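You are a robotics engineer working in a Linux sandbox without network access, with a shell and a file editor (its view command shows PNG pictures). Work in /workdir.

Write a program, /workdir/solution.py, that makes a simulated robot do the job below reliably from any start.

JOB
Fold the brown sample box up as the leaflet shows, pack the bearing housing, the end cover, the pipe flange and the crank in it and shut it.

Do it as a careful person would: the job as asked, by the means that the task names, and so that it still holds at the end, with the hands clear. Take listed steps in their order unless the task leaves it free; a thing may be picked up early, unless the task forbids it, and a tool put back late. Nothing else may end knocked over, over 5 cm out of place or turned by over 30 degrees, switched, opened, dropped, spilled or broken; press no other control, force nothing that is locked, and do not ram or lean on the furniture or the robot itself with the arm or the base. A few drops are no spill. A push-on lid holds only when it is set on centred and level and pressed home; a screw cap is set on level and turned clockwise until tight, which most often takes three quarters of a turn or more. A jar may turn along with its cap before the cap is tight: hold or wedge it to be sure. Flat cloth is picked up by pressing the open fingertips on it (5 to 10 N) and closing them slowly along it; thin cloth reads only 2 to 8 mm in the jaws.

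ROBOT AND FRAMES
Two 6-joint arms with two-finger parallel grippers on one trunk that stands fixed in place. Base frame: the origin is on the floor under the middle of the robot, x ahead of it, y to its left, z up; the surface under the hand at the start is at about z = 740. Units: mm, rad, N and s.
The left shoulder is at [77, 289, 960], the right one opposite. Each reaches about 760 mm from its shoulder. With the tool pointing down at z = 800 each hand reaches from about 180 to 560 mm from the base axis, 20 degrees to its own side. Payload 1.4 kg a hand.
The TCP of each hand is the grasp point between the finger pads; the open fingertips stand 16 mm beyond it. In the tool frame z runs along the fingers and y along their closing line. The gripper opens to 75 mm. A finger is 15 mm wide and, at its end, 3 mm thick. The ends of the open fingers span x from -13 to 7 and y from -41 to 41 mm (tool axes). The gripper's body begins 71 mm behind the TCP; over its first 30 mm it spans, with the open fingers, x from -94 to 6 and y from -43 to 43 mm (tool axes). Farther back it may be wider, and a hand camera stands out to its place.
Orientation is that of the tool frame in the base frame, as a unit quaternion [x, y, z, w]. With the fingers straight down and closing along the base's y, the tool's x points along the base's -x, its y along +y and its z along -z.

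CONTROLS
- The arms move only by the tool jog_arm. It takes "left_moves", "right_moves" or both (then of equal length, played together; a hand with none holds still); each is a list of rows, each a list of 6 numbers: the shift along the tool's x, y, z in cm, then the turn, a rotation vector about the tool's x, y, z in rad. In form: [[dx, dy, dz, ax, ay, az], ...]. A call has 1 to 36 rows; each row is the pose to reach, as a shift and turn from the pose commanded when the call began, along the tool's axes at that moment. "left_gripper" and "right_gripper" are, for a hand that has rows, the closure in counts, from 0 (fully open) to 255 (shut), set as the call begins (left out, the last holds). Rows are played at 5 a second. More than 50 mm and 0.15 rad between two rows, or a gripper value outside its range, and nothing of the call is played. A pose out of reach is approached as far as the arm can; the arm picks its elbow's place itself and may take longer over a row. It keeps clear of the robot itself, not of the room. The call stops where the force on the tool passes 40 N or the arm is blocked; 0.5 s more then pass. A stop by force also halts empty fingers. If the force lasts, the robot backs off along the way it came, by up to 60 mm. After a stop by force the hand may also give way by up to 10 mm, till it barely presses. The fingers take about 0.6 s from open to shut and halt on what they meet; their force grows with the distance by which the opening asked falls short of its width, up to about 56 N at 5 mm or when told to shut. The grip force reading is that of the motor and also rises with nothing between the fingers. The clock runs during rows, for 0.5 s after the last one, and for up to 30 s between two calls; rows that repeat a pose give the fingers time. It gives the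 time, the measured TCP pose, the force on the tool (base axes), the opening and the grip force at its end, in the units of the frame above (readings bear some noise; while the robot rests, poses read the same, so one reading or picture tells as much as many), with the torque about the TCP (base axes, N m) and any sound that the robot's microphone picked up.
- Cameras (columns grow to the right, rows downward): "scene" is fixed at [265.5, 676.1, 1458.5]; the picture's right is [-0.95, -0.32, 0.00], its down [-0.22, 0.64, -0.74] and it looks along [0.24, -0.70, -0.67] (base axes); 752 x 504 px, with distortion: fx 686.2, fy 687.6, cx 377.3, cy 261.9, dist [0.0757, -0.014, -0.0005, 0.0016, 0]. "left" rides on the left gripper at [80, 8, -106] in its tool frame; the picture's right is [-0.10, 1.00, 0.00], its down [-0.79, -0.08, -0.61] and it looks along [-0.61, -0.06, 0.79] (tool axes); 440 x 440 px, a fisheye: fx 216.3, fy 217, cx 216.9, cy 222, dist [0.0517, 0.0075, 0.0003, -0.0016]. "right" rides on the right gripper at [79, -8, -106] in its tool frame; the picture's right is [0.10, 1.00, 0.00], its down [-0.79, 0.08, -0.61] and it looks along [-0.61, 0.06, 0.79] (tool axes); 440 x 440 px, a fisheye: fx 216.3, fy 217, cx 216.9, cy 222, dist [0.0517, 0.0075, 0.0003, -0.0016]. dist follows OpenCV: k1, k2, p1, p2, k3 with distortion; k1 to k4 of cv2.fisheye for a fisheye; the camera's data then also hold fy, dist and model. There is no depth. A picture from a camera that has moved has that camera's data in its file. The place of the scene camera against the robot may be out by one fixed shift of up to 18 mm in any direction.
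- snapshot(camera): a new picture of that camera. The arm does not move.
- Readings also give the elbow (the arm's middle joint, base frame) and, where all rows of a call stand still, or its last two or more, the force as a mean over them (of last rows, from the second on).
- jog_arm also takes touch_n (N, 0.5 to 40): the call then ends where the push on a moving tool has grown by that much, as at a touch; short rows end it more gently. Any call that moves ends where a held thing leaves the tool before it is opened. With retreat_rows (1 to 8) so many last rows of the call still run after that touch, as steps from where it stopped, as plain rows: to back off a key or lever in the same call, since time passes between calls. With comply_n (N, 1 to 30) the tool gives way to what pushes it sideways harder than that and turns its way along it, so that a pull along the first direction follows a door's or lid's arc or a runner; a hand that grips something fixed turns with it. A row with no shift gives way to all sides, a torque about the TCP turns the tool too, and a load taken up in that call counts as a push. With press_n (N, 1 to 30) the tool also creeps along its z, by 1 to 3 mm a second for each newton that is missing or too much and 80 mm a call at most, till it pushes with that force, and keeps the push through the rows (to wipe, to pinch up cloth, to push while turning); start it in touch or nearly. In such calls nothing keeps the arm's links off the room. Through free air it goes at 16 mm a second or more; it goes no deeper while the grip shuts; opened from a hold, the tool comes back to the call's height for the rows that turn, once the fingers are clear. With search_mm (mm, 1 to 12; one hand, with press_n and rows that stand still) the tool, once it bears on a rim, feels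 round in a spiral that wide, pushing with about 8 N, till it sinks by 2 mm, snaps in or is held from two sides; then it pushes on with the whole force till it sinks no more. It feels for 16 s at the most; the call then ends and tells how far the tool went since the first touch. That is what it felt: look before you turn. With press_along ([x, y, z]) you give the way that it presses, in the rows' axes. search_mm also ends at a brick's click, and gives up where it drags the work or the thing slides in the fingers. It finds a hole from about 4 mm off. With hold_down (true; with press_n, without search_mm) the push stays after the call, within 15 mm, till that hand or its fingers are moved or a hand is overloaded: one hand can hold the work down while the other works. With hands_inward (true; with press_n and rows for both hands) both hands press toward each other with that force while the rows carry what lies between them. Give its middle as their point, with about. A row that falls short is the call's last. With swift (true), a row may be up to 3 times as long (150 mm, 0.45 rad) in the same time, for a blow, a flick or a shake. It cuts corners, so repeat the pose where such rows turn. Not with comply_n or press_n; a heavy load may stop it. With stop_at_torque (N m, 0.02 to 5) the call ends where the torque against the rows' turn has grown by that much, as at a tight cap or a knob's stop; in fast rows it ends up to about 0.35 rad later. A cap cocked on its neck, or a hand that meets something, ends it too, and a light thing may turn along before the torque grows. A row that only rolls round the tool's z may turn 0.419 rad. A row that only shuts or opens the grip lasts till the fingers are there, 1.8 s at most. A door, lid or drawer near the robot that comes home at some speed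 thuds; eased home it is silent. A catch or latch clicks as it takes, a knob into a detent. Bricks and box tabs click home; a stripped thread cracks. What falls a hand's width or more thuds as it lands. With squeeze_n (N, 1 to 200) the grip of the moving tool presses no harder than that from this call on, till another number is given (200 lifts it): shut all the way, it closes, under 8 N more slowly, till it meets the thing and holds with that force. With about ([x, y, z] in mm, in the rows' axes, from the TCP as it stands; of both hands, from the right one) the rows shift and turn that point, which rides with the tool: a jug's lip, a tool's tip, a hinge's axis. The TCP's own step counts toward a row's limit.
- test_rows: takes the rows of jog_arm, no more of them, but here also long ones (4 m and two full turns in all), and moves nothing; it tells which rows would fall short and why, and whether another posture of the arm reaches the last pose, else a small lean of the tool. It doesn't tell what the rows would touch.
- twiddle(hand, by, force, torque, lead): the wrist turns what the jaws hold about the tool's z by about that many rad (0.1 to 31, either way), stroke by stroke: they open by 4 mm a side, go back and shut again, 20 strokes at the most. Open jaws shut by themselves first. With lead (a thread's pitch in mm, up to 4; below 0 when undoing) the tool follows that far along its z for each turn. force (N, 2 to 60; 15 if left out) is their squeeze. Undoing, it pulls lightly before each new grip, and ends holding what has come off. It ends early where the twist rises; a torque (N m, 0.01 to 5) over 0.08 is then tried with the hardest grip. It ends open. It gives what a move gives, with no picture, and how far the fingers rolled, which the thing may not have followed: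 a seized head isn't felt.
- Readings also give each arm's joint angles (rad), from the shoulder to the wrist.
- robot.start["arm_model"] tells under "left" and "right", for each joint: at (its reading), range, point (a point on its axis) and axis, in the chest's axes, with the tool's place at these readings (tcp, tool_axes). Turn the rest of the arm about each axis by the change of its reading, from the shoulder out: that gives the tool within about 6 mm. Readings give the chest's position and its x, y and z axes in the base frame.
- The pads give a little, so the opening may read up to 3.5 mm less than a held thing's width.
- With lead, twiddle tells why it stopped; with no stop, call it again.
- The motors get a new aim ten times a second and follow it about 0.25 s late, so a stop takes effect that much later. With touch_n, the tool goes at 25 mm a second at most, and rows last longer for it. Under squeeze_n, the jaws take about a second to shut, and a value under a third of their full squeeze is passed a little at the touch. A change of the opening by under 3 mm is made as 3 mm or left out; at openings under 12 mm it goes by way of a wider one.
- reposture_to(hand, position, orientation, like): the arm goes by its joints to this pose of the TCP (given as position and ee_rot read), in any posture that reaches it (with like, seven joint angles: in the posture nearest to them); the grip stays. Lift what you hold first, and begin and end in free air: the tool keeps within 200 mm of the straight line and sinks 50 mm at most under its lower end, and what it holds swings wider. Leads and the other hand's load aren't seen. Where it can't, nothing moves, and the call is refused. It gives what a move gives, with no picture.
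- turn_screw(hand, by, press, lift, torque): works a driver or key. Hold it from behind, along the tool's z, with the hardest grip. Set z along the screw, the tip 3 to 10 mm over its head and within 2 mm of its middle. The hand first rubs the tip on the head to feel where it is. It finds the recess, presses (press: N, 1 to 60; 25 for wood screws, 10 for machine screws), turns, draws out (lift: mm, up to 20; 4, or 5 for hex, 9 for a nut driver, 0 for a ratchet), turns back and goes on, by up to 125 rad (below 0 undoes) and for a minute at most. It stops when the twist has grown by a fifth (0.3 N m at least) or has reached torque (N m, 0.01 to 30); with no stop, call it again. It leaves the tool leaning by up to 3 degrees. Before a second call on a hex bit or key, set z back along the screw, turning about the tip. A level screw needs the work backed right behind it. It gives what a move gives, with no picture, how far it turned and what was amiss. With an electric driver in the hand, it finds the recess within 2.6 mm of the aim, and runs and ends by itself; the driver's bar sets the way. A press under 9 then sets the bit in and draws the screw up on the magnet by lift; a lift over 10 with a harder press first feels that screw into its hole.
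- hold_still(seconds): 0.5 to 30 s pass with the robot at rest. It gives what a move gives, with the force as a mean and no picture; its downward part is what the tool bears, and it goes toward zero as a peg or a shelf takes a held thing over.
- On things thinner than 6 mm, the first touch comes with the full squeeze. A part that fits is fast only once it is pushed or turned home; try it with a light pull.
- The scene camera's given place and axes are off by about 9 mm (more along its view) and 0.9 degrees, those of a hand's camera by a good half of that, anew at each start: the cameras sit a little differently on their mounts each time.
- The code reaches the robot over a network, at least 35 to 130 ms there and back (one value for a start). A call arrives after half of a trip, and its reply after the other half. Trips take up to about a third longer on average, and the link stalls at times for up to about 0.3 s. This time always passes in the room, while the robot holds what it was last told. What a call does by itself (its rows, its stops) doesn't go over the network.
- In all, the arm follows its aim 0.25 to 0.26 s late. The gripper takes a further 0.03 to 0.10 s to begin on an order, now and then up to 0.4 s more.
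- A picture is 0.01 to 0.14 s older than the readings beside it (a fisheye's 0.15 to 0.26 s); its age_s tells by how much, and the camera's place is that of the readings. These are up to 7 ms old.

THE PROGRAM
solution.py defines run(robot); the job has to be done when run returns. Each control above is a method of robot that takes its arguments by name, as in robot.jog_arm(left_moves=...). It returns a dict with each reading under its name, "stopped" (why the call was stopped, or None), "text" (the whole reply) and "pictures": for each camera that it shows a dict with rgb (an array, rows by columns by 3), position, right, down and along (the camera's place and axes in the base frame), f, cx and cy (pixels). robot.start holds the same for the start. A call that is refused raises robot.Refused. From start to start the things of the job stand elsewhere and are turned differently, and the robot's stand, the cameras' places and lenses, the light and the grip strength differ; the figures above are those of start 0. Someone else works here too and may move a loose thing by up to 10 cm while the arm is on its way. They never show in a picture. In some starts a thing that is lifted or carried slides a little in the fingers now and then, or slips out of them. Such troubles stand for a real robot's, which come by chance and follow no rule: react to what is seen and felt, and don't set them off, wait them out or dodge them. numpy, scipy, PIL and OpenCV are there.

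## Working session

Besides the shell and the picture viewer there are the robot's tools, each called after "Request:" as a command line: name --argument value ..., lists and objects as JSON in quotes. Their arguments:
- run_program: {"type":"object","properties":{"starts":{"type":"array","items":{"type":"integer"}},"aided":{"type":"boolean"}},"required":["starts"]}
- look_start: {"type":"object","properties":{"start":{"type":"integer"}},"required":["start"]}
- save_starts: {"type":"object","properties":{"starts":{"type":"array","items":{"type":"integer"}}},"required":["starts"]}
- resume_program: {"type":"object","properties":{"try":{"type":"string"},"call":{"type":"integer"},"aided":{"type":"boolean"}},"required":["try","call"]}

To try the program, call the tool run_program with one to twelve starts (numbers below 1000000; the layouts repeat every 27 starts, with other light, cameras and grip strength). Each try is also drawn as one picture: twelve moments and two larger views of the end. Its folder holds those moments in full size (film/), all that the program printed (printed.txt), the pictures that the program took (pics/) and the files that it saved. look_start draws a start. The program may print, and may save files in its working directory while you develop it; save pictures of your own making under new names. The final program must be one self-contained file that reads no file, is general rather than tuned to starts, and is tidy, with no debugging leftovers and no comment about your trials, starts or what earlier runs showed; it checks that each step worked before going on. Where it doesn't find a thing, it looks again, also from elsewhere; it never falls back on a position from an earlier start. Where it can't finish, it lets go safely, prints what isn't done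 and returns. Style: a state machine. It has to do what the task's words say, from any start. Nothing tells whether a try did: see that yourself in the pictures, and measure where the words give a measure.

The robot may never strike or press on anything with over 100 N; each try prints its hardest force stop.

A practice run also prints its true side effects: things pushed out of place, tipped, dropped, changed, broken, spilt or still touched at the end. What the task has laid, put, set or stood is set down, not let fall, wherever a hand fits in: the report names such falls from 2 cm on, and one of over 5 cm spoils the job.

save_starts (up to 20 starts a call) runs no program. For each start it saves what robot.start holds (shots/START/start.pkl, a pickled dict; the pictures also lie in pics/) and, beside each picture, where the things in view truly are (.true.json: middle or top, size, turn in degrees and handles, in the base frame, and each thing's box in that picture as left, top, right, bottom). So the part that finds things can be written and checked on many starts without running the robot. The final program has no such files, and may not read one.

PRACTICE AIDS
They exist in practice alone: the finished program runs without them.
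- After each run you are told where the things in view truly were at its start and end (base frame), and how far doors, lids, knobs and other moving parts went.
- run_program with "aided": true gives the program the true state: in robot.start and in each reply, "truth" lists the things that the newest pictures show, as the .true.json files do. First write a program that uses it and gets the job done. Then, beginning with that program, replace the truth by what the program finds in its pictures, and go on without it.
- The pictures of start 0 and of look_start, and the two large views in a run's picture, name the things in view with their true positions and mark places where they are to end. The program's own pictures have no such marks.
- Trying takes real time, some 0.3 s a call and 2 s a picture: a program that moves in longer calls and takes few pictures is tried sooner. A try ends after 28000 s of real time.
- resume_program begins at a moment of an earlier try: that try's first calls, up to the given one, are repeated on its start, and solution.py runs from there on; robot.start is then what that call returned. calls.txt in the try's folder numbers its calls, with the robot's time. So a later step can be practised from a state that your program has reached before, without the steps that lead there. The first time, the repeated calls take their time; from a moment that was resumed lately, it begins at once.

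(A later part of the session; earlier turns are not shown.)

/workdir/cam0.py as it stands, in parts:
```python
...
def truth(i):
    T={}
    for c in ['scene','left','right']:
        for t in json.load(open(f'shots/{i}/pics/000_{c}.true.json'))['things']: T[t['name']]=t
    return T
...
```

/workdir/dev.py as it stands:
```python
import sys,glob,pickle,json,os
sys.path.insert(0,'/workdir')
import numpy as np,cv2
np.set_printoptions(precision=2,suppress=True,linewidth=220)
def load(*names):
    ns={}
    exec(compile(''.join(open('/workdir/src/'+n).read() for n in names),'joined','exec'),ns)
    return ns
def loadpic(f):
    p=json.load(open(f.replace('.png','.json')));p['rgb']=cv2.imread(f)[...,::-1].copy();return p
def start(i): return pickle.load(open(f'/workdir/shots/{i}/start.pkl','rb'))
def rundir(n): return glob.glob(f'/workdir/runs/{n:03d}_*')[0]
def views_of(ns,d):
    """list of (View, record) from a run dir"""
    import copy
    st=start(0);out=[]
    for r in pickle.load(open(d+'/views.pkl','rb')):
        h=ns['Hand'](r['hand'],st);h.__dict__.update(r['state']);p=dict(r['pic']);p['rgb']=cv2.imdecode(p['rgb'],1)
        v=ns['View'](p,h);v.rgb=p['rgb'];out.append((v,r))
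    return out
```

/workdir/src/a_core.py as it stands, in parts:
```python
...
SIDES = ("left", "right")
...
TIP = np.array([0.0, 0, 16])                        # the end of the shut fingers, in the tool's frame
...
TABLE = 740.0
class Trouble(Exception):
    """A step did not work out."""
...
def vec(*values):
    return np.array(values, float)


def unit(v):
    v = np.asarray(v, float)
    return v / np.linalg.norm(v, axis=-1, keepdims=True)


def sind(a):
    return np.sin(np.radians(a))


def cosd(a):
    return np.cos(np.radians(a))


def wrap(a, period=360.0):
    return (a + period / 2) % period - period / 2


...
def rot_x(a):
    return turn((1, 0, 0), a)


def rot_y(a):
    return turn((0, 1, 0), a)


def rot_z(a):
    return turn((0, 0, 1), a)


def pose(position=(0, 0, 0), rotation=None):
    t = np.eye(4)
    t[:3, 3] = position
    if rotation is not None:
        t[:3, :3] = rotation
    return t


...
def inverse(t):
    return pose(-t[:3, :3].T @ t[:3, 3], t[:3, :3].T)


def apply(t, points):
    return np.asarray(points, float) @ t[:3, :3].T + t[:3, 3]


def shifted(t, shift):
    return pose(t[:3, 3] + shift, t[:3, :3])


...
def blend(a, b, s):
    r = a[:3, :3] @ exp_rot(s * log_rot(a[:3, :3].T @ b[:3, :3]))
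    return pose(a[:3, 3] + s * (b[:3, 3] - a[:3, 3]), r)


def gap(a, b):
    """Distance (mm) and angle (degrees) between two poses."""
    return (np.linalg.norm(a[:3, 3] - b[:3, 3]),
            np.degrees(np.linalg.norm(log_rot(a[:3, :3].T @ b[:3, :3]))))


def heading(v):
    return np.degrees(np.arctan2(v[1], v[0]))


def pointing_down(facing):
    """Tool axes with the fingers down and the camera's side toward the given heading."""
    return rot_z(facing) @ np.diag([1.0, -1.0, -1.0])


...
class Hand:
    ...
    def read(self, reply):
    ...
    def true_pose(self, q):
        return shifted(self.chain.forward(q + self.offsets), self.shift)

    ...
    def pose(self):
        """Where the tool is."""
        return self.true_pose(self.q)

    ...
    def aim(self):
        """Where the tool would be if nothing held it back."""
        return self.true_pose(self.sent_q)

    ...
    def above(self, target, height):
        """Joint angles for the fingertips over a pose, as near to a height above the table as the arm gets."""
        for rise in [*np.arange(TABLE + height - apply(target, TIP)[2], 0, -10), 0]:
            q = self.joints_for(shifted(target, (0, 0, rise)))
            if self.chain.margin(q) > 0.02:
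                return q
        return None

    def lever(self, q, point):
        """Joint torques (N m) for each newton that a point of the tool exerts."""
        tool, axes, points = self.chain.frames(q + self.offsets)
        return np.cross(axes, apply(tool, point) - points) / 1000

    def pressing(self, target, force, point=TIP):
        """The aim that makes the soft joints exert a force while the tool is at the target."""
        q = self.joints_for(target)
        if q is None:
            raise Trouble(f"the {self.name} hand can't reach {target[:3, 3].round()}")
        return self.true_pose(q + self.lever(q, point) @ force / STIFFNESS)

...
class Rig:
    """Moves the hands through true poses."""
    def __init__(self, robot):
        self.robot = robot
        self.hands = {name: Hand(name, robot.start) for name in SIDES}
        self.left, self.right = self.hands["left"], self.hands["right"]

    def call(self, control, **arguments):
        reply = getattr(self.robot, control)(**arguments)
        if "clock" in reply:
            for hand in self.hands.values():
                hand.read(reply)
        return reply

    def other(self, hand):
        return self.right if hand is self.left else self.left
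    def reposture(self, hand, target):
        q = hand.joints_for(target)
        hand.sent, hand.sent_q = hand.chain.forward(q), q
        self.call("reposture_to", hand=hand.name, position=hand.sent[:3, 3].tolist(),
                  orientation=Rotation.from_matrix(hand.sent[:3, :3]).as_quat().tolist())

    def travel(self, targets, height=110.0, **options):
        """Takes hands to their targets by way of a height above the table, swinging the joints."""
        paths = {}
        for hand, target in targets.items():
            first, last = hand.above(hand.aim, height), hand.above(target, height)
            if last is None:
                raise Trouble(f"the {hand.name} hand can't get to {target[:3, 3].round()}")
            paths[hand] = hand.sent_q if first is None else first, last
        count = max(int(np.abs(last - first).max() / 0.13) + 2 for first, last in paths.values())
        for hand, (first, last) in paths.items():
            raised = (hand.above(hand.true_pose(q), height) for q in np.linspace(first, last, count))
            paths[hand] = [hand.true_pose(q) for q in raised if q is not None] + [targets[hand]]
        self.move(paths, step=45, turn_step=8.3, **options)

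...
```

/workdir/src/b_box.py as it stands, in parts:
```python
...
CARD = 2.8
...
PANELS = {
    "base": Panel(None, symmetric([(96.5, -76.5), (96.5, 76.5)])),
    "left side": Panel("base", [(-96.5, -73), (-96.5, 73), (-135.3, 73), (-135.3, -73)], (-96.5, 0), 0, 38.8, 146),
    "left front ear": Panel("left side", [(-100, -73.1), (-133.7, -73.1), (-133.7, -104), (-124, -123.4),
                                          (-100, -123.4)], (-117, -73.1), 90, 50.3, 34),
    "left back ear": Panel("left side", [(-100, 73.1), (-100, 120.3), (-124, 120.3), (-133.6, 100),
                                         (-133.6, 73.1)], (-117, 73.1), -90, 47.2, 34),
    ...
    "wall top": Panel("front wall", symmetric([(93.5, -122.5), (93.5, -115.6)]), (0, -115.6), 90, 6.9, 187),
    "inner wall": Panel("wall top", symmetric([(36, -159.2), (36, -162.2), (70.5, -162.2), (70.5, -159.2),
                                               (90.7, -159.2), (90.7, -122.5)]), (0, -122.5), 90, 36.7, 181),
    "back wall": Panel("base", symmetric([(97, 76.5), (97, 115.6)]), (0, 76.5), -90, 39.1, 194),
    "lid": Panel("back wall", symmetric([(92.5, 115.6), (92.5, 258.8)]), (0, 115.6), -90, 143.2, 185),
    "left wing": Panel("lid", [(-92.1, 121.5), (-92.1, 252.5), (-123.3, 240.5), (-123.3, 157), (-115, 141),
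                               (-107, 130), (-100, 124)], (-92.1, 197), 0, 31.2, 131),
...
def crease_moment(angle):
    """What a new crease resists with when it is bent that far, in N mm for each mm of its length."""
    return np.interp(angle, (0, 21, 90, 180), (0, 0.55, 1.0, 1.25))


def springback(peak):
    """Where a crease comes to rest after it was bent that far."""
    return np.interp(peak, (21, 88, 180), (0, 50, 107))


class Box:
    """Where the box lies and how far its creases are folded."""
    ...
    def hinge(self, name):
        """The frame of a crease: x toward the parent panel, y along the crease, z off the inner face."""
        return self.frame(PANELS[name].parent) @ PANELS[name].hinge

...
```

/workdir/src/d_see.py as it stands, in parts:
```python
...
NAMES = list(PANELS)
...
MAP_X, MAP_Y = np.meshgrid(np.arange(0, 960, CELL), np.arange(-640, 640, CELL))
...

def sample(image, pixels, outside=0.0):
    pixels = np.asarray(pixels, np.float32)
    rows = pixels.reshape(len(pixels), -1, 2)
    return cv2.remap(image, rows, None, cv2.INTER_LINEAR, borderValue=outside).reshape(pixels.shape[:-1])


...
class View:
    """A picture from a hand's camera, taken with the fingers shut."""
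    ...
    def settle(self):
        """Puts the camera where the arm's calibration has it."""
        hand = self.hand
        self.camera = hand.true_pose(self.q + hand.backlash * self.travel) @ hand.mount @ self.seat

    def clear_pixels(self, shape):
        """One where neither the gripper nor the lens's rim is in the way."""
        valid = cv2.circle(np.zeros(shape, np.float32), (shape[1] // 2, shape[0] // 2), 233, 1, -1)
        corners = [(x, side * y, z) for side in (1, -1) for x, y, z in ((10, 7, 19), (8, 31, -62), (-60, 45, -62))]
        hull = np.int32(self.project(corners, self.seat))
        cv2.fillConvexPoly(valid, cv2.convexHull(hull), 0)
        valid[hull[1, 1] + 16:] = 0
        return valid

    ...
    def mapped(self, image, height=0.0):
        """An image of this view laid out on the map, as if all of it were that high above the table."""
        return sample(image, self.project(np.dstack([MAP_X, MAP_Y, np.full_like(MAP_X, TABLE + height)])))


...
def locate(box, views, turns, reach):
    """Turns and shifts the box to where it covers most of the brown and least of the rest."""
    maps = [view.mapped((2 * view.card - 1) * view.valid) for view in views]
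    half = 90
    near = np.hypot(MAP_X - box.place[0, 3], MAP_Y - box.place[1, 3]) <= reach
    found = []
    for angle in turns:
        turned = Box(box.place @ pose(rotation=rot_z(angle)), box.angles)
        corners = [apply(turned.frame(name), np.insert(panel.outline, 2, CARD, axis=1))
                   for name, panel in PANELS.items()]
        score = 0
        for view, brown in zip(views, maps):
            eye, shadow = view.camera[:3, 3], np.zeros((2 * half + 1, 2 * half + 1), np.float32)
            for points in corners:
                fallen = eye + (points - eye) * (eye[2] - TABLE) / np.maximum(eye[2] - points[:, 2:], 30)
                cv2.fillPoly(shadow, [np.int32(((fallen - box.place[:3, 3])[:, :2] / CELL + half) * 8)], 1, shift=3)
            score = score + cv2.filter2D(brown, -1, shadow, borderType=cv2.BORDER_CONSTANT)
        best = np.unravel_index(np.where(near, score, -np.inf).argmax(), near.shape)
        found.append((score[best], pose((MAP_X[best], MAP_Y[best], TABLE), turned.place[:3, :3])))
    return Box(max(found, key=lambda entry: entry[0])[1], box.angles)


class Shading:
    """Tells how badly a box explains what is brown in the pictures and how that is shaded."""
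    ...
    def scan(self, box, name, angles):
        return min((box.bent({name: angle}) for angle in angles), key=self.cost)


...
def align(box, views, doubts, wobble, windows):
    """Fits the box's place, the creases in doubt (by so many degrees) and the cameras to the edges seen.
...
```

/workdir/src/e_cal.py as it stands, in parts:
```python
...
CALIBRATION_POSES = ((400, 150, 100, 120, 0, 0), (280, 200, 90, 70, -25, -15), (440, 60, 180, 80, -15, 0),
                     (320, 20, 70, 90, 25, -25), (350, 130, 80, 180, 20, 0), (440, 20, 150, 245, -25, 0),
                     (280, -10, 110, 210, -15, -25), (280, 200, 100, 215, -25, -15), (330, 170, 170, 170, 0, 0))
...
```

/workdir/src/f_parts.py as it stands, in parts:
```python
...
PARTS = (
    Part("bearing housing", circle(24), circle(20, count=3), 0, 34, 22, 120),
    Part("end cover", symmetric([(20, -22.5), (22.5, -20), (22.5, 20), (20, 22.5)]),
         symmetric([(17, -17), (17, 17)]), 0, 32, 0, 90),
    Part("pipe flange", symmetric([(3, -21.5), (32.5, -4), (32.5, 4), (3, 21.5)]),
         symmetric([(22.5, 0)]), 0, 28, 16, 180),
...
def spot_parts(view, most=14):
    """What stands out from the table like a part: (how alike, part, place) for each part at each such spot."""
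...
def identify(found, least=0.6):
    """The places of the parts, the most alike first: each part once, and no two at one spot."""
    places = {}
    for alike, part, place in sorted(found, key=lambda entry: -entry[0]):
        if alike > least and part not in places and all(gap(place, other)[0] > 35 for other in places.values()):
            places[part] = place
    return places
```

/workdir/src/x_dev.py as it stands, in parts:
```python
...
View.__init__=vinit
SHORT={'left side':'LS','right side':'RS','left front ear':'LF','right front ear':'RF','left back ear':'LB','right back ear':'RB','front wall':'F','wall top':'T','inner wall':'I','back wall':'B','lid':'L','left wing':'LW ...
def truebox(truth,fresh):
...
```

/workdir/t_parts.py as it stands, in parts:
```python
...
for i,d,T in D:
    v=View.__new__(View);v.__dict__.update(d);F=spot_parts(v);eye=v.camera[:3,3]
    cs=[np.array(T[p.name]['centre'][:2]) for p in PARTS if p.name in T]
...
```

View /workdir/v/m.png

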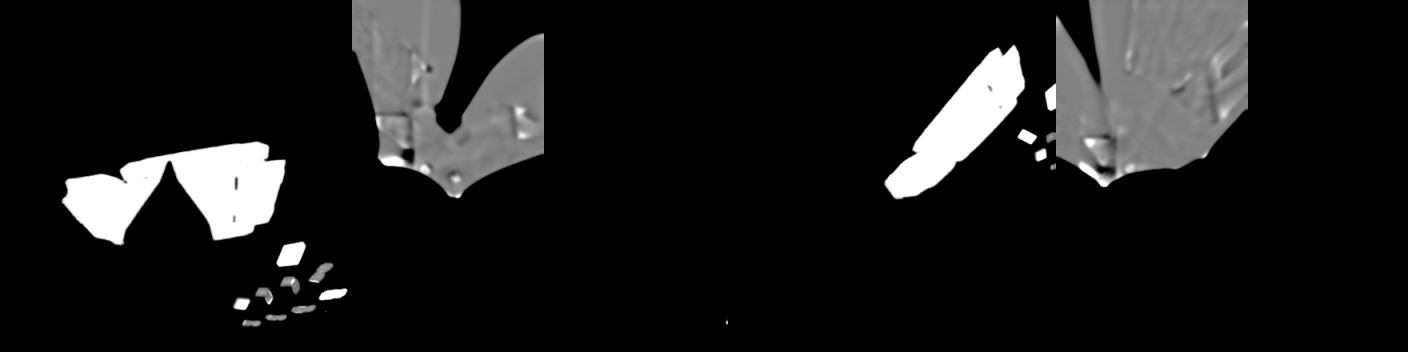

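```bash
cd /workdir && python3 - <<'E'
s=open('src/d_see.py').read()
s=s.replace("def sample(image, pixels, outside=0.0):","def sample(image, pixels):").replace("borderValue=outside","borderMode=cv2.BORDER_REPLICATE")
s=s.replace("        valid[hull[1, 1] + 16:] = 0\n","        valid[hull[1, 1] + 16:] = valid[0] = valid[:, 0] = valid[:, -1] = 0\n")
open('src/d_see.py','w').write(s)
s=open('t_parts.py').read()
s=s.replace("v.__dict__.update(d);F","v.__dict__.update(d);v.valid[0]=v.valid[:,0]=v.valid[:,-1]=0;F")
open('t_parts.py','w').write(s)
E
python3 t_parts.py; for r in 026 030 040 051; do echo == $r; cat runs/${r}_start3/dbg.txt | cut -c1-170 | grep -v follow | head -70; done
```

```text
1.437418636522795
bearing housing 40 score pct [0.73 0.79 0.84 0.87] margin [0.16 0.22 0.32] err med [-1.37  0.59 27.  ] mad [0.9 1.7 1. ]
[]
end cover 27 score pct [0.   0.73 0.77 0.83] margin [0.   0.21 0.28] err med [ 0.35 -0.1  -3.  ] mad [2.35 0.85 4.  ]
[[ 0.   0.   0.   0.   0.   1.4 24. ]]
pipe flange 24 score pct [0.67 0.72 0.81 0.86] margin [0.12 0.19 0.27] err med [-0.11  0.14  5.  ] mad [0.99 1.95 2.  ]
[]
crank 27 score pct [0.7  0.76 0.83 0.89] margin [0.25 0.35 0.4 ] err med [-0.5  -0.57  0.  ] mad [1.2  0.85 2.  ]
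[]
[(0.5674337148666382, 1, array([664.,  49.])), (0.5551933646202087, 3, array([730., 120.])), (0.5410534739494324, 1, array([694., 116.])), (0.5367754697799683, 1, array([662.,  50.])), (0.5315346121788025, 24, array([731.,  50.])), (0.5305030345916748, 24, array([706., 163.])), (0.5241967439651489, 24, array([719., 110.])), (0.5206711888313293, 3, array([ 748., -172.]))]
== 026
31 crush 17 l [-73.  -0.  20.]  F [  4.4  -0.1 -13. ] w24 g0 | LS=139 LF=-10 LB=-10 | [382.  -9.] -86.0 
32 crush 20 l [-72.   0.  19.]  F [  5.9  -0.1 -17.4] w24 g0 | LS=143 LF=-19 LB=-19 | [382.  -9.] -86.0 
33 crush 23 l [-70.  -0.  16.]  F [  6.8  -0.  -19.7] w24 g0 | LS=147 LF=-29 LB=-29 | [382.  -9.] -86.0 
34 crush 26 l [-68.  -1.  11.]  F [  6.8  -0.1 -20.9] w24 g0 | LS=157 LF=-62 LB=-62 | [382.  -9.] -86.0 
35 peak [157.] l [-67.  -0.  11.]  F [  6.4  -0.1 -20.3] w24 g0 | LS=160 LF=-77 LB=-77 | [382.  -9.] -86.0 
36 eased out l [-101.    1.   28.]  F [-3.3  0.1  1.5] w24 g2 | LS=80 LF=-42 LB=-42 | [382.  -9.] -86.0 
37 swept l [-104.   -3.   60.]  F [-0.5  0.1  1.3] w24 g0 | LS=82 | [382.  -9.] -86.2 
45 ear l [-81. -55.  27.] err[-6.2 -1.2  1.3] F [-0.8  1.4 -0.7] w0 g40 | LF=150 LS=84 | [382.  -9.] -86.2 
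46 ear done l [-79. -95.  59.]  F [ 0.2 -0.5  1.9] w0 g40 | LF=86 | [382.  -9.] -86.2 
54 ear l [-80.  53.  22.] err[-6.9 -0.4 -2.4] F [-0.1 -0.8  0.6] w0 g40 | LB=154 LS=86 | [382.  -9.] -86.2 
55 ear done l [-77.  94.  55.]  F [ 0.2 -0.2  1.8] w0 g41 | LB=89 LS=85 | [382.  -9.] -86.2 
65 rolled r [110. -31.  12.]  F [ -0.    0.  -17.4] w34 g14 | RS=39 | [381. -12.] -85.9 
67 lifted r [119. -30.  42.]  F [-0.2  0.2  0.5] w53 g0 | RS=17 | [381. -10.] -86.2 
79 crush 17 r [73. -2. 19.]  F [ -4.8  -0.2 -13.8] w24 g0 | RS=141 RF=-14 RB=-14 | [381.  -9.] -86.4 
80 crush 20 r [72. -2. 18.]  F [ -6.4   0.  -17.9] w24 g0 | RS=145 RF=-23 RB=-23 | [381.  -9.] -86.4 
81 crush 23 r [70. -2. 16.]  F [ -7.2  -0.1 -20.4] w24 g0 | RS=149 RF=-35 RB=-35 | [381.  -9.] -86.4 
82 crush 26 r [67. -3. 11.]  F [ -7.3  -0.3 -21.7] w24 g0 | RS=160 RF=-76 RB=-76 | [381.  -9.] -86.4 
83 peak [157.] r [67. -3. 10.]  F [ -7.3  -0.3 -21.6] w24 g0 | RF=-79 RB=-79 | [381.  -9.] -86.4 
84 eased out r [102.   0.  27.]  F [3.2 0.  1. ] w24 g1 | RS=80 RF=-43 RB=-43 | [381.  -9.] -86.4 
85 swept r [104.  -1.  60.]  F [0.5 0.2 0.5] w24 g0 | RS=82 | [381.  -9.] -86.4 
93 ear r [ 79. -57.  27.] err[ 4.3 -2.3  1.7] F [ 0.8  1.4 -1.3] w0 g38 | RF=142 RS=84 | [381.  -9.] -86.2 
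94 ear done r [ 78. -97.  60.]  F [-0.2 -0.2  1. ] w0 g38 | RF=81 | [381.  -9.] -86.2 
103 ear r [77. 61. 24.] err[ 3.4  6.7 -1.2] F [ 0.4 -1.6  0.2] w0 g38 | RB=138 RS=92 | [381.  -9.] -86.4 
104 ear done r [79. 96. 53.]  F [0.1 0.2 2.1] w0 g38 | RB=80 RS=89 | [381.  -9.] -86.4 
carry right 13
111 carried r [ 98. -29.  27.]  F [ 0.2  0.1 -0.1] w2 g23 |  | [402. -55.] -1.5 
113 released r [ 94. -30.  50.]  F [0.7 0.8 1.1] w26 g0 |  | [402. -55.] -1.5 
off (np.float64(1.8520629058873144), np.float64(1.5053282890472592))
122 rolled r [  -2. -136.   11.]  F [  0.3   0.2 -17. ] w34 g14 | I=33 T=6 LS=83 | [402. -57.] -1.4 
124 lifted r [  -1. -143.   41.]  F [ 0.2 -0.1  0.9] w53 g0 | I=13 T=-1 | [401. -53.] -1.5 
140 peak [88.  79.5 54.7] r [  1. -48.  20.]  F [-0.2 -0.9 -6.6] w24 g0 | LF=91 | [401. -53.] -1.7 
141 swept r [  -2. -104.  101.]  F [ 0.1 -0.5  1.4] w24 g0 | I=20 T=55 F=52 LF=87 | [401. -53.] -1.7 
== 030
160 sq 30 r [  0. -74.   7.]  F [-0.1 -0.3 -1.2] w9 g32 | I=109 F=90 T=71 LB=88 LF=90 RF=90 RB=79 LS=90 RS=90 | [403. -48.] -2.2 
161 sq 20 r [  1. -74.   8.]  F [-0.1 -0.3 -1.4] w9 g22 |  | [403. -48.] -2.2 
162 sq 14 r [  1. -74.   8.]  F [-0.1 -0.3 -1.4] w9 g16 |  | [403. -48.] -2.2 
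163 press 8 r [  0. -74.   7.]  F [-0.   0.2 -8.5] w9 g16 |  | [403. -48.] -2.2 
164 press 15 r [  1. -75.   6.]  F [ -0.1   0.3 -15.4] w9 g16 |  | [403. -48.] -2.2 
   SOUND heard click, click
165 press 22 r [  0. -75.   5.]  F [ -0.1   0.2 -21.9] w9 g16 | I=100 T=81 | [403. -48.] -2.2 
166 press 28 r [  1. -75.   0.]  F [ -0.2  -0.1 -25.8] w9 g14 | I=98 T=82 | [404. -48.] -2.2 
167 eased r [  1. -74.   3.]  F [-0.2 -0.2  2. ] w9 g14 |  | [403. -48.] -2.2 
168 open r [ -0. -74.   3.]  F [-0.1 -0.   1.8] w60 g0 | I=97 | [403. -48.] -2.2 
169 up r [ -1. -75.  73.]  F [0.1 0.1 1.7] w60 g0 |  | [403. -48.] -2.2 
clock: 296.2
left_position: [399.9, 7.6, 763.0]
left_ee_rot: [-0.028, 0.995, -0.097, 0.016]
left_contact_force: [-1.0, 1.2, 1.3]
left_moment: [-0.03, 0.06, 0.02]
left_gripper_width: 0.0
left_finger_force: 39.9
left_joint angles: [0.599, 0.901, 0.0, 1.424, 0.677, 1.433, 0.667]
left_elbow: [246.9, 172.0, 1123.9]
right_position: [398.8, -124.4, 831.1]
right_ee_rot: [-0.004, 1.0, -0.006, -0.016]
right_contact_force: [0.6, -0.5, -2.5]
right_moment: [0.06, -0.07, 0.04]
right_gripper_width: 60.2
right_finger_force: 0.1
right_joint angles: [0.429, 0.717, 0.0, 1.454, 1.004, 1.569, 0.421]
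right_elbow: [236.1, -219.0, 1159.2]
right joints allow a turn about the tool's z of: [1.571, -2.618]
chest position: [-0.0, 0.1, 960.1]
chest axes: [[1.0, 0.0, 0.0], [0.0, 1.0, 0.0], [0.0, 0.0, 1.0]]
== 040
goto 61.72679023488961 2.0522604280718006
carry left 13
180 carried l [-97.  -1.  28.]  F [-0.1  0.2 -0.6] w2 g22 | LS=90 LB=88 I=97 T=82 F=89 RB=79 RS=90 | [ 381. -105.] -1.0 
182 released l [-97.  -2.  51.]  F [-0.2 -0.2  1.2] w26 g0 |  | [ 381. -105.] -1.2 
goto 1.3897802762853522 1.1498701961372075
189 pinched l [  2. 272.  -2.]  F [ -0.1   1.8 -20.4] w40 g14 |  | [ 382. -103.] -1.1 
191 rolled l [  2. 254.   3.]  F [  0.5   1.8 -15.4] w10 g0 | FL=10 | [ 382. -100.] -1.0 
193 lifted l [  1. 274.  41.]  F [ 0.2 -0.1  0.8] w52 g0 |  | [ 382. -101.] -0.7 
199 pinched l [  2. 272.  -2.]  F [ -0.1   2.  -20.3] w41 g11 |  | [382. -98.] -0.7 
201 rolled l [  1. 260.   2.]  F [  0.3   1.5 -15. ] w9 g0 | FL=21 | [ 383. -100.] -0.8 
203 lifted l [ -2. 280.  41.]  F [ 0.1 -0.2  0.9] w52 g0 |  | [ 383. -101.] -0.7 
209 pinched l [  1. 271.  -2.]  F [  0.1   2.  -20.3] w39 g14 |  | [383. -99.] -0.7 
211 rolled l [  0. 269.   7.]  F [  0.4   1.2 -16.3] w26 g15 | FL=58 | [ 383. -105.] -0.7 
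213 lifted l [ -2. 281.  42.]  F [ 0.2 -0.1  0.5] w50 g0 | FL=31 | [ 383. -105.] -1.1 
223 crush 17 l [ -1. 239.   5.]  F [-0.5 -2.5 -9.5] w24 g0 | FL=172 | [ 383. -106.] -0.9 
224 crush 20 l [ -1. 238.   4.]  F [ -0.1  -6.4 -17.7] w24 g0 |  | [ 383. -106.] -0.9 
225 crush 23 l [ -1. 239.   3.]  F [ -0.1  -7.9 -21.3] w24 g0 |  | [ 383. -106.] -0.9 
226 peak [158.] l [ -2. 238.   3.]  F [  0.   -7.7 -21. ] w24 g0 |  | [ 383. -106.] -1.1 
227 swept l [ -2. 263.  64.]  F [0.1 0.8 1.3] w24 g0 | FL=102 | [ 383. -106.] -1.1 
goto 188.7253361795913 90.57499299491803
carry right 7
235 carried r [-97.  -2.  25.]  F [-0.1 -0.1 -0. ] w3 g22 |  | [491. -94.] 44.6 
237 released r [-97.  -3.  50.]  F [-0.1  0.4  1.8] w26 g0 |  | [491. -93.] 44.8 
goto 101.15662137162045 45.37415531087861
carry right 11
243 carried r [-96.  27.  27.]  F [-0.1  0.  -0.4] w2 g22 |  | [531. -19.] 81.4 
245 released r [-98.  29.  50.]  F [ 0.2 -0.3  1.3] w26 g0 |  | [531. -19.] 81.4 
goto 19.374883528558183 8.611502384579948
carry right 6
251 carried r [-96.  30.  25.]  F [ 0.3 -0.1 -0. ] w2 g22 |  | [533. -14.] 84.5 
253 released r [-96.  34.  45.]  F [ 0.2 -0.6  2.7] w26 g0 |  | [533. -14.] 84.5 
goto 14.15626391112094 5.480375832820915
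carry right 1
259 carried r [-96.  29.  28.]  F [-0.1  0.6 -0.3] w2 g22 |  | [533. -14.] 84.5 
261 released r [-96.  30.  53.]  F [ 0.2 -0.3  0.7] w26 g0 |  | [533. -14.] 84.5 
267 pinched l [105. 197.  -2.]  F [  2.   -0.1 -20.3] w40 g14 |  | [533. -12.] 84.4 
269 rolled l [ 87. 198.   3.]  F [  2.2  -0.7 -15.7] w9 g0 | RW=11 | [533. -12.] 84.3 
271 lifted l [108. 198.  41.]  F [-0.1 -0.2  0.9] w50 g0 |  | [533. -12.] 84.3 
277 pinched l [104. 196.  -2.]  F [  2.1  -0.  -20.2] w40 g10 |  | [533. -10.] 84.2 
279 rolled l [104. 197.   8.]  F [  1.1  -0.4 -16.4] w27 g8 | RW=44 | [535. -13.] 85.3 
281 lifted l [116. 198.  41.]  F [-0.1 -0.3  0.9] w50 g0 | RW=24 | [535. -14.] 85.2 
293 crush 17 l [ 74. 197.   8.]  F [-2.7  0.3 -9.6] w24 g0 | RW=163 | [535. -14.] 85.2 
294 crush 20 l [ 73. 198.   4.]  F [ -5.4   0.1 -15.9] w24 g0 | RW=172 | [535. -14.] 85.2 
295 crush 23 l [ 72. 198.   3.]  F [ -7.6   0.  -20.9] w24 g0 |  | [535. -14.] 85.2 
296 peak [158.] l [ 73. 198.   3.]  F [ -7.6   0.  -20.9] w24 g0 |  | [535. -14.] 85.3 
297 swept l [ 98. 199.  61.]  F [ 0.4 -0.3  1.3] w24 g0 | RW=102 | [535. -14.] 85.3 
306 pinched r [-105.  198.   -0.]  F [ -1.8  -0.3 -21.5] w40 g10 |  | [533. -17.] 85.8 
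308 rolled r [-97. 199.   5.]  F [ -1.   -0.4 -16. ] w9 g0 | LW=14 | [536. -16.] 85.9 
310 lifted r [-113.  199.   39.]  F [ 0.  -0.1  2. ] w50 g0 |  | [536. -16.] 85.2 
316 pinched r [-105.  198.   -1.]  F [ -1.9  -0.2 -21.1] w40 g8 |  | [536. -17.] 85.5 
318 rolled r [-103.  199.    9.]  F [ -1.3  -0.4 -17.1] w27 g8 | LW=51 | [538. -15.] 84.7 
320 lifted r [-115.  197.   40.]  F [-0.1  0.1  1.8] w50 g0 | LW=27 | [538. -15.] 84.3 
332 crush 17 r [-72. 196.   5.]  F [ 1.1  0.3 -8. ] w24 g0 | LW=172 | [537. -14.] 84.4 
333 crush 20 r [-72. 196.   4.]  F [  6.5  -0.  -18.1] w24 g0 |  | [537. -14.] 84.4 
334 crush 23 r [-72. 196.   4.]  F [  8.2  -0.1 -21.7] w24 g0 |  | [537. -14.] 84.4 
335 peak [158.] r [-72. 196.   4.]  F [  8.2  -0.1 -21.8] w24 g0 |  | [537. -14.] 84.4 
336 swept r [-99. 198.  59.]  F [-1.2  0.1  2.4] w24 g0 | LW=102 | [537. -14.] 84.3 
== 051
355 peak [100.9] l [ 90. 197.  20.]  F [-8.3  0.3 -0.7] w25 g3 | RW=91 LW=40 FL=102 LB=88 RB=79 LS=90 RS=90 I=97 | [538. -13.] 83.6 
356 swept l [111. 198.  55.]  F [ 0.4 -0.2  1.3] w24 g0 | RW=51 | [538. -13.] 83.6 
369 peak [102.4] r [-88. 195.  22.]  F [ 6.5  0.3 -0.6] w24 g3 | LW=96 | [536. -14.] 83.8 
370 swept r [-109.  198.   56.]  F [-1.3  0.1  2.4] w24 g0 | LW=55 | [536. -14.] 83.8 
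wings done 374
376 pinned r [-72.  -7.   1.]  F [  0.2  -0.2 -10. ] w0 g40 | T=82 F=89 | [535. -13.] 83.7 
379 gripped l [100. 218.  12.]  F [-0.6  0.1 -0.4] w12 g0 | RW=56 | [535. -13.] 84.0 
380 pulled l [ 94. 217.  51.]  F [ 1.9 -1.2  3.7] w3 g22 | RW=67 L=-2 B=2 | [536. -15.] 83.3 11
381 pulled l [ 80. 211.  99.]  F [ 0.5 -3.6  2. ] w3 g23 | RW=65 L=0 B=9 | [545. -13.] 78.2 20
382 pulled l [ 68. 198. 128.]  F [-0.6 -6.5 -0.8] w3 g22 | RW=69 L=9 B=14 | [560. -11.] 71.7 23
383 pulled l [ 70. 177. 132.]  F [-1.1 -7.7 -3.2] w3 g24 | RW=74 L=19 B=20 | [573. -15.] 67.8 16
385 lowered l [ 80. 190. 104.]  F [-1.7  1.   0.9] w2 g22 | L=14 B=15 | [558. -19.] 75.8 10
387 released l [ 81. 192. 147.]  F [-0.2  0.2  1.8] w35 g0 | RW=51 B=4 L=4 | [549. -21.] 74.7 
391 raised l [337. 360. 128.]  F [ 0.3  0.3 -3.5] w35 g0 |  | [549. -21.] 74.6 
goto 140.73741490650812 15.418348974774378
carry right 13
396 carried r [-96.  33.  27.]  F [ 0.   0.4 -0.8] w2 g22 |  | [420.   1.] 89.5 1
398 released r [-100.   38.   52.]  F [ 0.1 -0.1  1.3] w26 g0 |  | [420.   1.] 89.5 
goto 9.960304364181802 0.5749929949180336
at S4 403
405 down l [184. 159.  13.]  F [ 0.3  0.1 -3. ] w60 g0 |  | [420.   1.] 89.3 
bearing housing w 30.9 30.9 [ 0.1 -0.2  1.9] [-0.  -0.3 -1.7]
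408 up l [185. 161.  68.]  F [-0.2 -0.1  1.9] w31 g23 |  | [420.   1.] 89.3 
409 over l [43. 27. 69.]  F [-0.2  0.3 -0.5] w31 g23 |  | [420.   1.] 89.5 
410 set l [42. 28. 13.]  F [-0.2  0.2 -1.5] w31 g23 |  | [420.   1.] 89.5 
414 down l [277. -12.  13.]  F [-0.  -0.1 -1.4] w60 g0 |  | [420.   1.] 89.5 
end cover w 31.6 31.6 [ 0.1 -0.3  2.3] [-0.4 -0.3 -2.1]
417 up l [278.  -9.  65.]  F [-0.3 -0.1  2.3] w32 g22 |  | [420.   1.] 89.5 
418 over l [ 41. -30.  68.]  F [-0.  -0.   0.1] w32 g22 |  | [420.   1.] 89.5 
419 set l [ 43. -29.  14.]  F [-0.  -0.5 -1.5] w32 g22 |  | [420.   1.] 89.5 
425 down r [-294.  -42.   13.]  F [-0.2  0.1 -1.3] w60 g0 |  | [420.   1.] 89.5 
pipe flange w 25.2 25.2 [0.  0.  1.9] [-0.1  0.2 -1.5]
428 up r [-294.  -40.   65.]  F [ 0.  -0.   1.9] w25 g25 |  | [420.   1.] 89.5 
429 over r [-45. -29.  69.]  F [ 0.1  0.6 -0.3] w25 g25 |  | [420.   1.] 89.5 
430 set r [-42. -29.  14.]  F [ 0.4 -0.  -1.5] w25 g25 |  | [420.   1.] 89.5 
434 down r [-248.  107.   12.]  F [-0.   0.1 -1.4] w60 g0 |  | [420.   1.] 89.4 
crank w 24.5 24.5 [-0.1  0.1  2.5] [-0.3  0.6 -1.4]
437 up r [-248.  108.   67.]  F [0.1 0.1 2.5] w24 g23 |  | [420.   1.] 89.4 
438 over r [-56.  27.  67.]  F [0.  0.  0.5] w24 g23 |  | [420.   1.] 89.5 
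439 set r [-56.  27.  13.]  F [ 0.7 -0.2 -1.8] w24 g23 |  | [420.   1.] 89.5 
packed 445
447 pinched l [ 91. 215.  38.]  F [-5.7  0.2 -0.9] w0 g40 | RW=94 LW=101 | [420.   2.] 89.7 
447 pinched r [-90. 218.  36.]  F [ 4.4 -0.5  3.6] w0 g40 |  | [420.   2.] 89.7 
449 slope 28 l [ 90. 198.  80.]  F [-4.6 -0.2  1.9] w0 g40 | RW=97 LW=103 L=11 B=14 | [421.   2.] 89.2 2
449 slope 28 r [-89. 200.  80.]  F [ 2.5 -0.9  5.6] w0 g40 |  | [421.   2.] 89.2 2
451 slope 48 l [ 90. 184. 115.]  F [-4.9 -0.   1.2] w0 g40 | L=12 B=15 | [438.  -0.] 88.6 8
451 slope 48 r [-89. 185. 116.]  F [ 4.  -0.6  2.5] w0 g40 |  | [438.  -0.] 88.6 8
453 slope 68 l [ 90. 175. 137.]  F [-4.7 -0.1  1.2] w0 g40 |  | [469.  -3.] 87.9 13
453 slope 68 r [-90. 174. 139.]  F [ 4.8 -0.7  1.2] w0 g41 |  | [469.  -3.] 87.9 13
455 slope 87 l [ 90. 175. 137.]  F [-4.1 -0.2  1.1] w0 g40 | RW=95 LW=102 | [515.  -5.] 87.3 13
455 slope 87 r [-90. 173. 138.]  F [ 3.4 -0.5  1.5] w0 g40 |  | [515.  -5.] 87.3 13
457 slope 107 l [ 91. 179. 125.]  F [-4.3 -0.1  0.8] w0 g40 |  | [561.  -6.] 87.3 10
457 slope 107 r [-90. 178. 127.]  F [ 3.8 -0.5  1. ] w0 g39 |  | [561.  -6.] 87.3 10
459 slope 127 l [ 91. 187. 103.]  F [-4.  -0.2  1.4] w0 g39 | L=14 | [596.  -8.] 87.3 5
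459 slope 127 r [-89. 187. 105.]  F [ 3.8 -0.4  1. ] w0 g40 |  | [596.  -8.] 87.3 5
461 slope 146 l [ 92. 198.  76.]  F [-4.7 -0.3  0.6] w0 g40 | LW=103 B=14 | [627.  -8.] 87.4 
461 slope 146 r [-87. 198.  78.]  F [ 4.1 -0.6  1. ] w0 g40 |  | [627.  -8.] 87.4 
463 slope 166 l [ 92. 213.  47.]  F [-4.8 -0.4 -0.3] w0 g40 | LW=111 L=7 B=5 | [651.  -6.] 88.7 
463 slope 166 r [-84. 214.  48.]  F [ 4.3 -0.6 -0.2] w0 g40 |  | [651.  -6.] 88.7 
465 let go r [-111.  206.  102.]  F [-0.5 -0.1  2.3] w0 g40 | LW=62 RW=56 L=5 | [650.  -6.] 88.3 
468 free l [113. 210. 103.]  F [ 0.3 -0.1  1.9] w0 g40 |  | [650.  -6.] 88.3 
Traceback (most recent call last):
  File "solution.py", line 786, in run
    try: experiment(robot)
         ~~~~~~~~~~^^^^^^^
  File "solution.py", line 832, in experiment
    g.travel({L:shifted(end,(0,0,50))},height=140)
    ~~~~~~~~^^^^^^^^^^^^^^^^^^^^^^^^^^^^^^^^^^^^^^
  File "solution.py", line 293, in travel
    raise Trouble(f"the {hand.name} hand can't get to {target[:3, 3].round()}")
```

```bash
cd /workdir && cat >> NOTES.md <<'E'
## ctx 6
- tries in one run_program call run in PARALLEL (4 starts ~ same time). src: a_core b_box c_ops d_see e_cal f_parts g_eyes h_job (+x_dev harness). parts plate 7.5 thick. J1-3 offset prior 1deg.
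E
python3 - <<'E'
s=open('src/a_core.py').read()
s=s.replace('''    def lever(self, q, point):''','''    def stance(self, x, y, height, facing=180.0, about_x=0.0, about_y=0.0):
        """A pose by its fingertips' place and its camera's heading; the right hand mirrors the left."""
        r = rot_x(self.sign * about_x) @ rot_y(about_y) @ pointing_down(self.sign * facing)
        return pose(vec(x, self.sign * y, TABLE + height) - r @ TIP, r)

    def lever(self, q, point):''')
s=s.replace('''        self.left, self.right = self.hands["left"], self.hands["right"]
''','''        self.left, self.right = self.hands["left"], self.hands["right"]
        self.headroom = 100.0
        self.heard = ""
''')
s=s.replace('''                hand.read(reply)
        return reply
''','''                hand.read(reply)
        self.heard += str(reply.get("heard", ""))
        return reply
''')
s=s.replace('''    def travel(self, targets, height=110.0, **options):
        """Takes hands to their targets by way of a height above the table, swinging the joints."""
        paths = {}
''','''    def approach(self, hand, target, **options):
        """Takes a hand to its work while the other one makes room."""
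        other, targets = self.other(hand), {hand: target}
        room = float(np.clip(other.sign * target[1, 3] + 340, 200, 450))
        if other.sign * other.aim[1, 3] < room - 10:
            targets[other] = other.stance(310, room, 160)
        self.travel(targets, **options)

    def travel(self, targets, height=None, **options):
        """Takes hands to their targets by way of a height above the table, swinging the joints."""
        paths, height = {}, height or self.headroom
''')
open('src/a_core.py','w').write(s)
s=open('src/b_box.py').read()
s+='''
    def corners(self, name):
        return apply(self.frame(name), np.insert(PANELS[name].outline, 2, CARD, axis=1))

    def extent(self):
        """The greatest x, y and z of any of its corners."""
        return np.vstack([self.corners(name) for name in PANELS]).max(axis=0)

    def edge_height(self, name):
        """How far a panel's free edge has risen."""
        return apply(self.leaf(name), (-PANELS[name].width, 0, 0))[2] - TABLE - CARD / 2

    def glide(self, target, pivot, limit):
        """Places along a slide to the target that turns about a pivot and keeps the box short of x = limit."""
        middle = pose((*pivot, 0))
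        places = [blend(self.place @ middle, target @ middle, s) @ inverse(middle) for s in np.linspace(0, 1, 13)]
        excess = [max(Box(place, self.angles).extent()[0] - limit, 0) for place in places]
        return [self.place] + [shifted(place, (-e, 0, 0)) for place, e in zip(places[1:], excess[1:])]
'''
open('src/b_box.py','w').write(s)
s=open('src/d_see.py').read()
s=s.replace('''        corners = [apply(turned.frame(name), np.insert(panel.outline, 2, CARD, axis=1))
                   for name, panel in PANELS.items()]
''','''        corners = [turned.corners(name) for name in PANELS]
''')
open('src/d_see.py','w').write(s)
E
cat > src/c_ops.py <<'E'


# ---------------------------------------------------------------- folding

FRONT = ("front wall", "wall top", "inner wall")


def across(frame, point, lean, way, offset=TIP):
    """The tool closing across a crease, with its offset at a point of the crease's frame.

    A positive lean turns it the way the panel folds. With way 1 the tool's y points to the parent panel."""
    r = rot_y(lean) @ pointing_down(90 * way)
    return frame @ pose(np.asarray(point, float) - r @ offset, r)


def fingertip(way, opening, back=0.0):
    """The inner edge of a finger's end (way 1: the finger on the tool's +y), or of its pad further back."""
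    return vec(0, way * opening / 2, TIP[2] - back)


def best_way(hand, frame, points):
    """Which way round the hand gets more easily to these (point, lean) pairs."""
    return max((1, -1), key=lambda way: hand.ease([across(frame, p, lean, way) for p, lean in points]))


def touching(point, r):
    """The tool with these axes and the end of its shut fingers at a point."""
    return pose(point - r @ TIP, r)


class Folder:
    """What the hands do to the box. Each move notes what it should have changed, for the next look."""

    def __init__(self, rig):
        self.rig = rig
        self.box = None
        self.hoped = {}

    def hold(self, hand, point, toward, force=22.0, lean=-8.0):
        """Pins the card to the table with the shut fingers, their flat side toward the other hand's work."""
        frame = pose(point, rot_z(heading(toward)))
        target = across(frame, (0, 0, 0), lean, best_way(hand, frame, [((0, 0, 0), lean)]))
        self.rig.approach(hand, shifted(target, (0, 0, 20)), grip={hand: 0})
        self.rig.move({hand: [target, hand.pressing(target, vec(0, 0, -force))]}, step=14)

    def let_go(self, hand):
        """Takes the weight off pressing fingers, then lifts them."""
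        self.rig.move({hand: [hand.pose, shifted(hand.pose, (0, 0, 50))]}, step=20)

    def lift(self, hand, name, along=0.0, roll=32.0):
        """Pinches a flat panel by its edge, the other finger standing beyond the crease, and tips it up."""
        rig, frame = self.rig, self.box.hinge(name)
        width = PANELS[name].width * cosd(self.box.angles[name])
        heel = vec(12, along, CARD / 2)
        way = best_way(hand, frame, [(heel, 0), (heel, roll)])
        level, wide = -4.0, width + 19

        def at(lean, opening, force, rise=0.0):
            finger = fingertip(way, opening)
            return hand.pressing(across(frame, heel + (0, 0, rise), lean, way, finger), vec(0, 0, -force), finger)

        self.hoped = {name: 18}
        rig.approach(hand, at(level, wide, 0, 25), grip={hand: wide}, squeeze_n=200)
        rig.move({hand: [at(level, wide, 0, 4), at(level, wide, 2), at(level, wide, 14)]}, step=10)
        rig.move({hand: at(level, wide - 8, 14)}, grip={hand: 10}, rest=2, squeeze_n=8)
        heel[0] = 6
        rig.move({hand: at(level, hand.width, 22)}, step=12)
        rig.move({hand: hand.aim}, squeeze_n=13, rest=2)
        pinched = hand.width
        REP(hand, 'pinched')
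        rig.move({hand: [at(15, pinched, 21), at(roll, pinched, 19)]}, step=45, turn_step=6)
        rig.call("hold_still", seconds=2)
        REP(hand, 'rolled')
        rig.move({hand: at(roll - 4, pinched, 5)}, step=20, grip={hand: pinched + 4}, squeeze_n=200)
        rig.move({hand: [at(roll - 10, wide, 3), at(roll / 2, wide, 0, 8), at(0, wide, 0, 40)]}, grip={hand: wide})

    def follow(self, hand, stations, point, stride=8, most=5.0):
        """Leads a point of the tool through (pose, force) stations, pushing harder where it lags.

        Returns the index of the station that it got to."""
        track = np.array([apply(target, point) for target, _ in stations])
        forward = unit(np.gradient(track, axis=0))
        last = len(stations) - 1
        done, extra, tries = 0, 0.0, 0
        for _ in range(2 * last // stride + 3):
            goal = min(done + stride, last)
            path = []
            for i in np.linspace(done, goal, 4)[1:].round().astype(int):
                friction = np.clip(3 * forward[i], -1, 1) * (0.6, 0.6, 1.5)
                path.append(hand.pressing(stations[i][0], stations[i][1] + friction + extra * forward[i], point))
            self.rig.move({hand: path}, step=12)
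            done = int(np.argmin(np.linalg.norm(track - apply(hand.pose, point), axis=1)))
            lag = (track[goal] - apply(hand.pose, point)) @ forward[goal]
            extra = float(np.clip(extra + 0.2 * lag, -2, most))
            tries += goal == last
            if done >= last - 1 or tries == 4:
                break
        REP(hand, f'follow {done}/{last} extra {extra:.1f}', point)
        return done

    def sweep(self, hand, name, stages, lean=(-30.0, -30.0), crush=False, ease_out=False):
        """Gets a finger behind a panel that stands off the table and pushes it through these stages.

        To crush is to press the panel right over afterwards, so that it stays upright when let go."""
        rig, box = self.rig, self.box
        chain, opening = list(stages[-1]), 24.0
        frame = box.hinge(chain[0])
        local, axes = inverse(frame), frame[:3, :3]
        width = PANELS[name].width
        begin = np.array([box.angles[k] for k in chain])
        keys = np.array([begin] + [v for v in ([s[k] for k in chain] for s in stages) if sum(v) > begin.sum()])
        slopes = keys.sum(1)
        edge = apply(local @ box.leaf(name), (-width, 0, -CARD / 2))
        depth = float(np.clip((edge[2] + CARD / 2 - 0.5) / cosd(lean[0]), 2, 9))
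        last = apply(local @ box.bent(stages[-1]).leaf(name), (-width, 0, 0))
        way = best_way(hand, frame, [(edge, lean[0]), (last, lean[1])])
        finger = fingertip(-way, opening)

        def contact(angles):
            """The tool's pose and the force that it takes."""
            bent, slope = box.bent(dict(zip(chain, angles))), sum(angles)
            tilt = np.interp(slope, (100, max(slopes[-1], 101)), lean)
            on_edge = slope < 90 + tilt
            point = apply(local @ bent.leaf(name), (-width + (0 if on_edge else depth), 0, -CARD / 2))
            arms = np.array([point - (local @ bent.hinge(k))[:3, 3] for k in chain])
            moments = [crease_moment(a) * PANELS[k].length for k, a in zip(chain, angles)]
            push = np.linalg.lstsq(np.c_[arms[:, 2], -arms[:, 0]], moments, rcond=0.1)[0]
            force = vec(push[0], 0, push[1]) + np.interp(slope, (25, 60), (4, 0)) * vec(cosd(slope), 0, -sind(slope))
            return across(frame, point, tilt, way, fingertip(-way, opening, depth * on_edge)), axes @ force

        self.hoped = dict(zip(chain, springback(vec(165) if crush else keys[-1])))
        states = [[np.interp(s, slopes, k) for k in keys.T] for s in np.arange(slopes[0], slopes[-1] + 1.5, 3)]
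        stations = [contact(angles) for angles in states]
        first = stations[0][0]
        outside = shifted(first, -10 * axes[:, 0])
        rig.travel({hand: shifted(outside, (0, 0, 25))}, grip={hand: opening})
        rig.move({hand: [hand.pressing(outside, vec(0, 0, -1.5), finger),
                         hand.pressing(first, axes @ vec(4 * (slopes[0] < 45), 0, -0.5), finger)]}, step=10)
        peak = np.array(states[self.follow(hand, stations, finger)])
        if crush:
            peak = vec(157)
            for force in np.arange(17, 33, 3):
                rig.move({hand: hand.pressing(hand.pose, axes @ vec(0.35, 0, -0.94) * force, finger)}, step=6)
                x, _, z = apply(local @ hand.pose, finger)
                if heading((-x, z)) % 360 > peak[0] and force > 22:
                    break
        rig.call("hold_still", seconds=4)
        REP(hand, f'peak {peak}', finger)
        path = []
        for s in np.linspace(0.2, 1, 5):
            target, force = contact(peak + s * (springback(peak) - 6 - peak))
            path.append(hand.pressing(target, force * (1 - s), finger))
        if ease_out:
            inner = fingertip(way, opening)
            path += [across(frame, (6, 0, 27), -10, way, inner),
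                     hand.pressing(across(frame, (-9, 0, 26), -15, way, inner), axes @ vec(-2.2, 0, 0), inner)]
            rig.move({hand: path}, step=12, rest=2)
            path = [across(frame, (5, 0, 28), -10, way, inner)]
            rig.move({hand: path + [shifted(path[-1], (0, 0, 35))]}, step=15)
        else:
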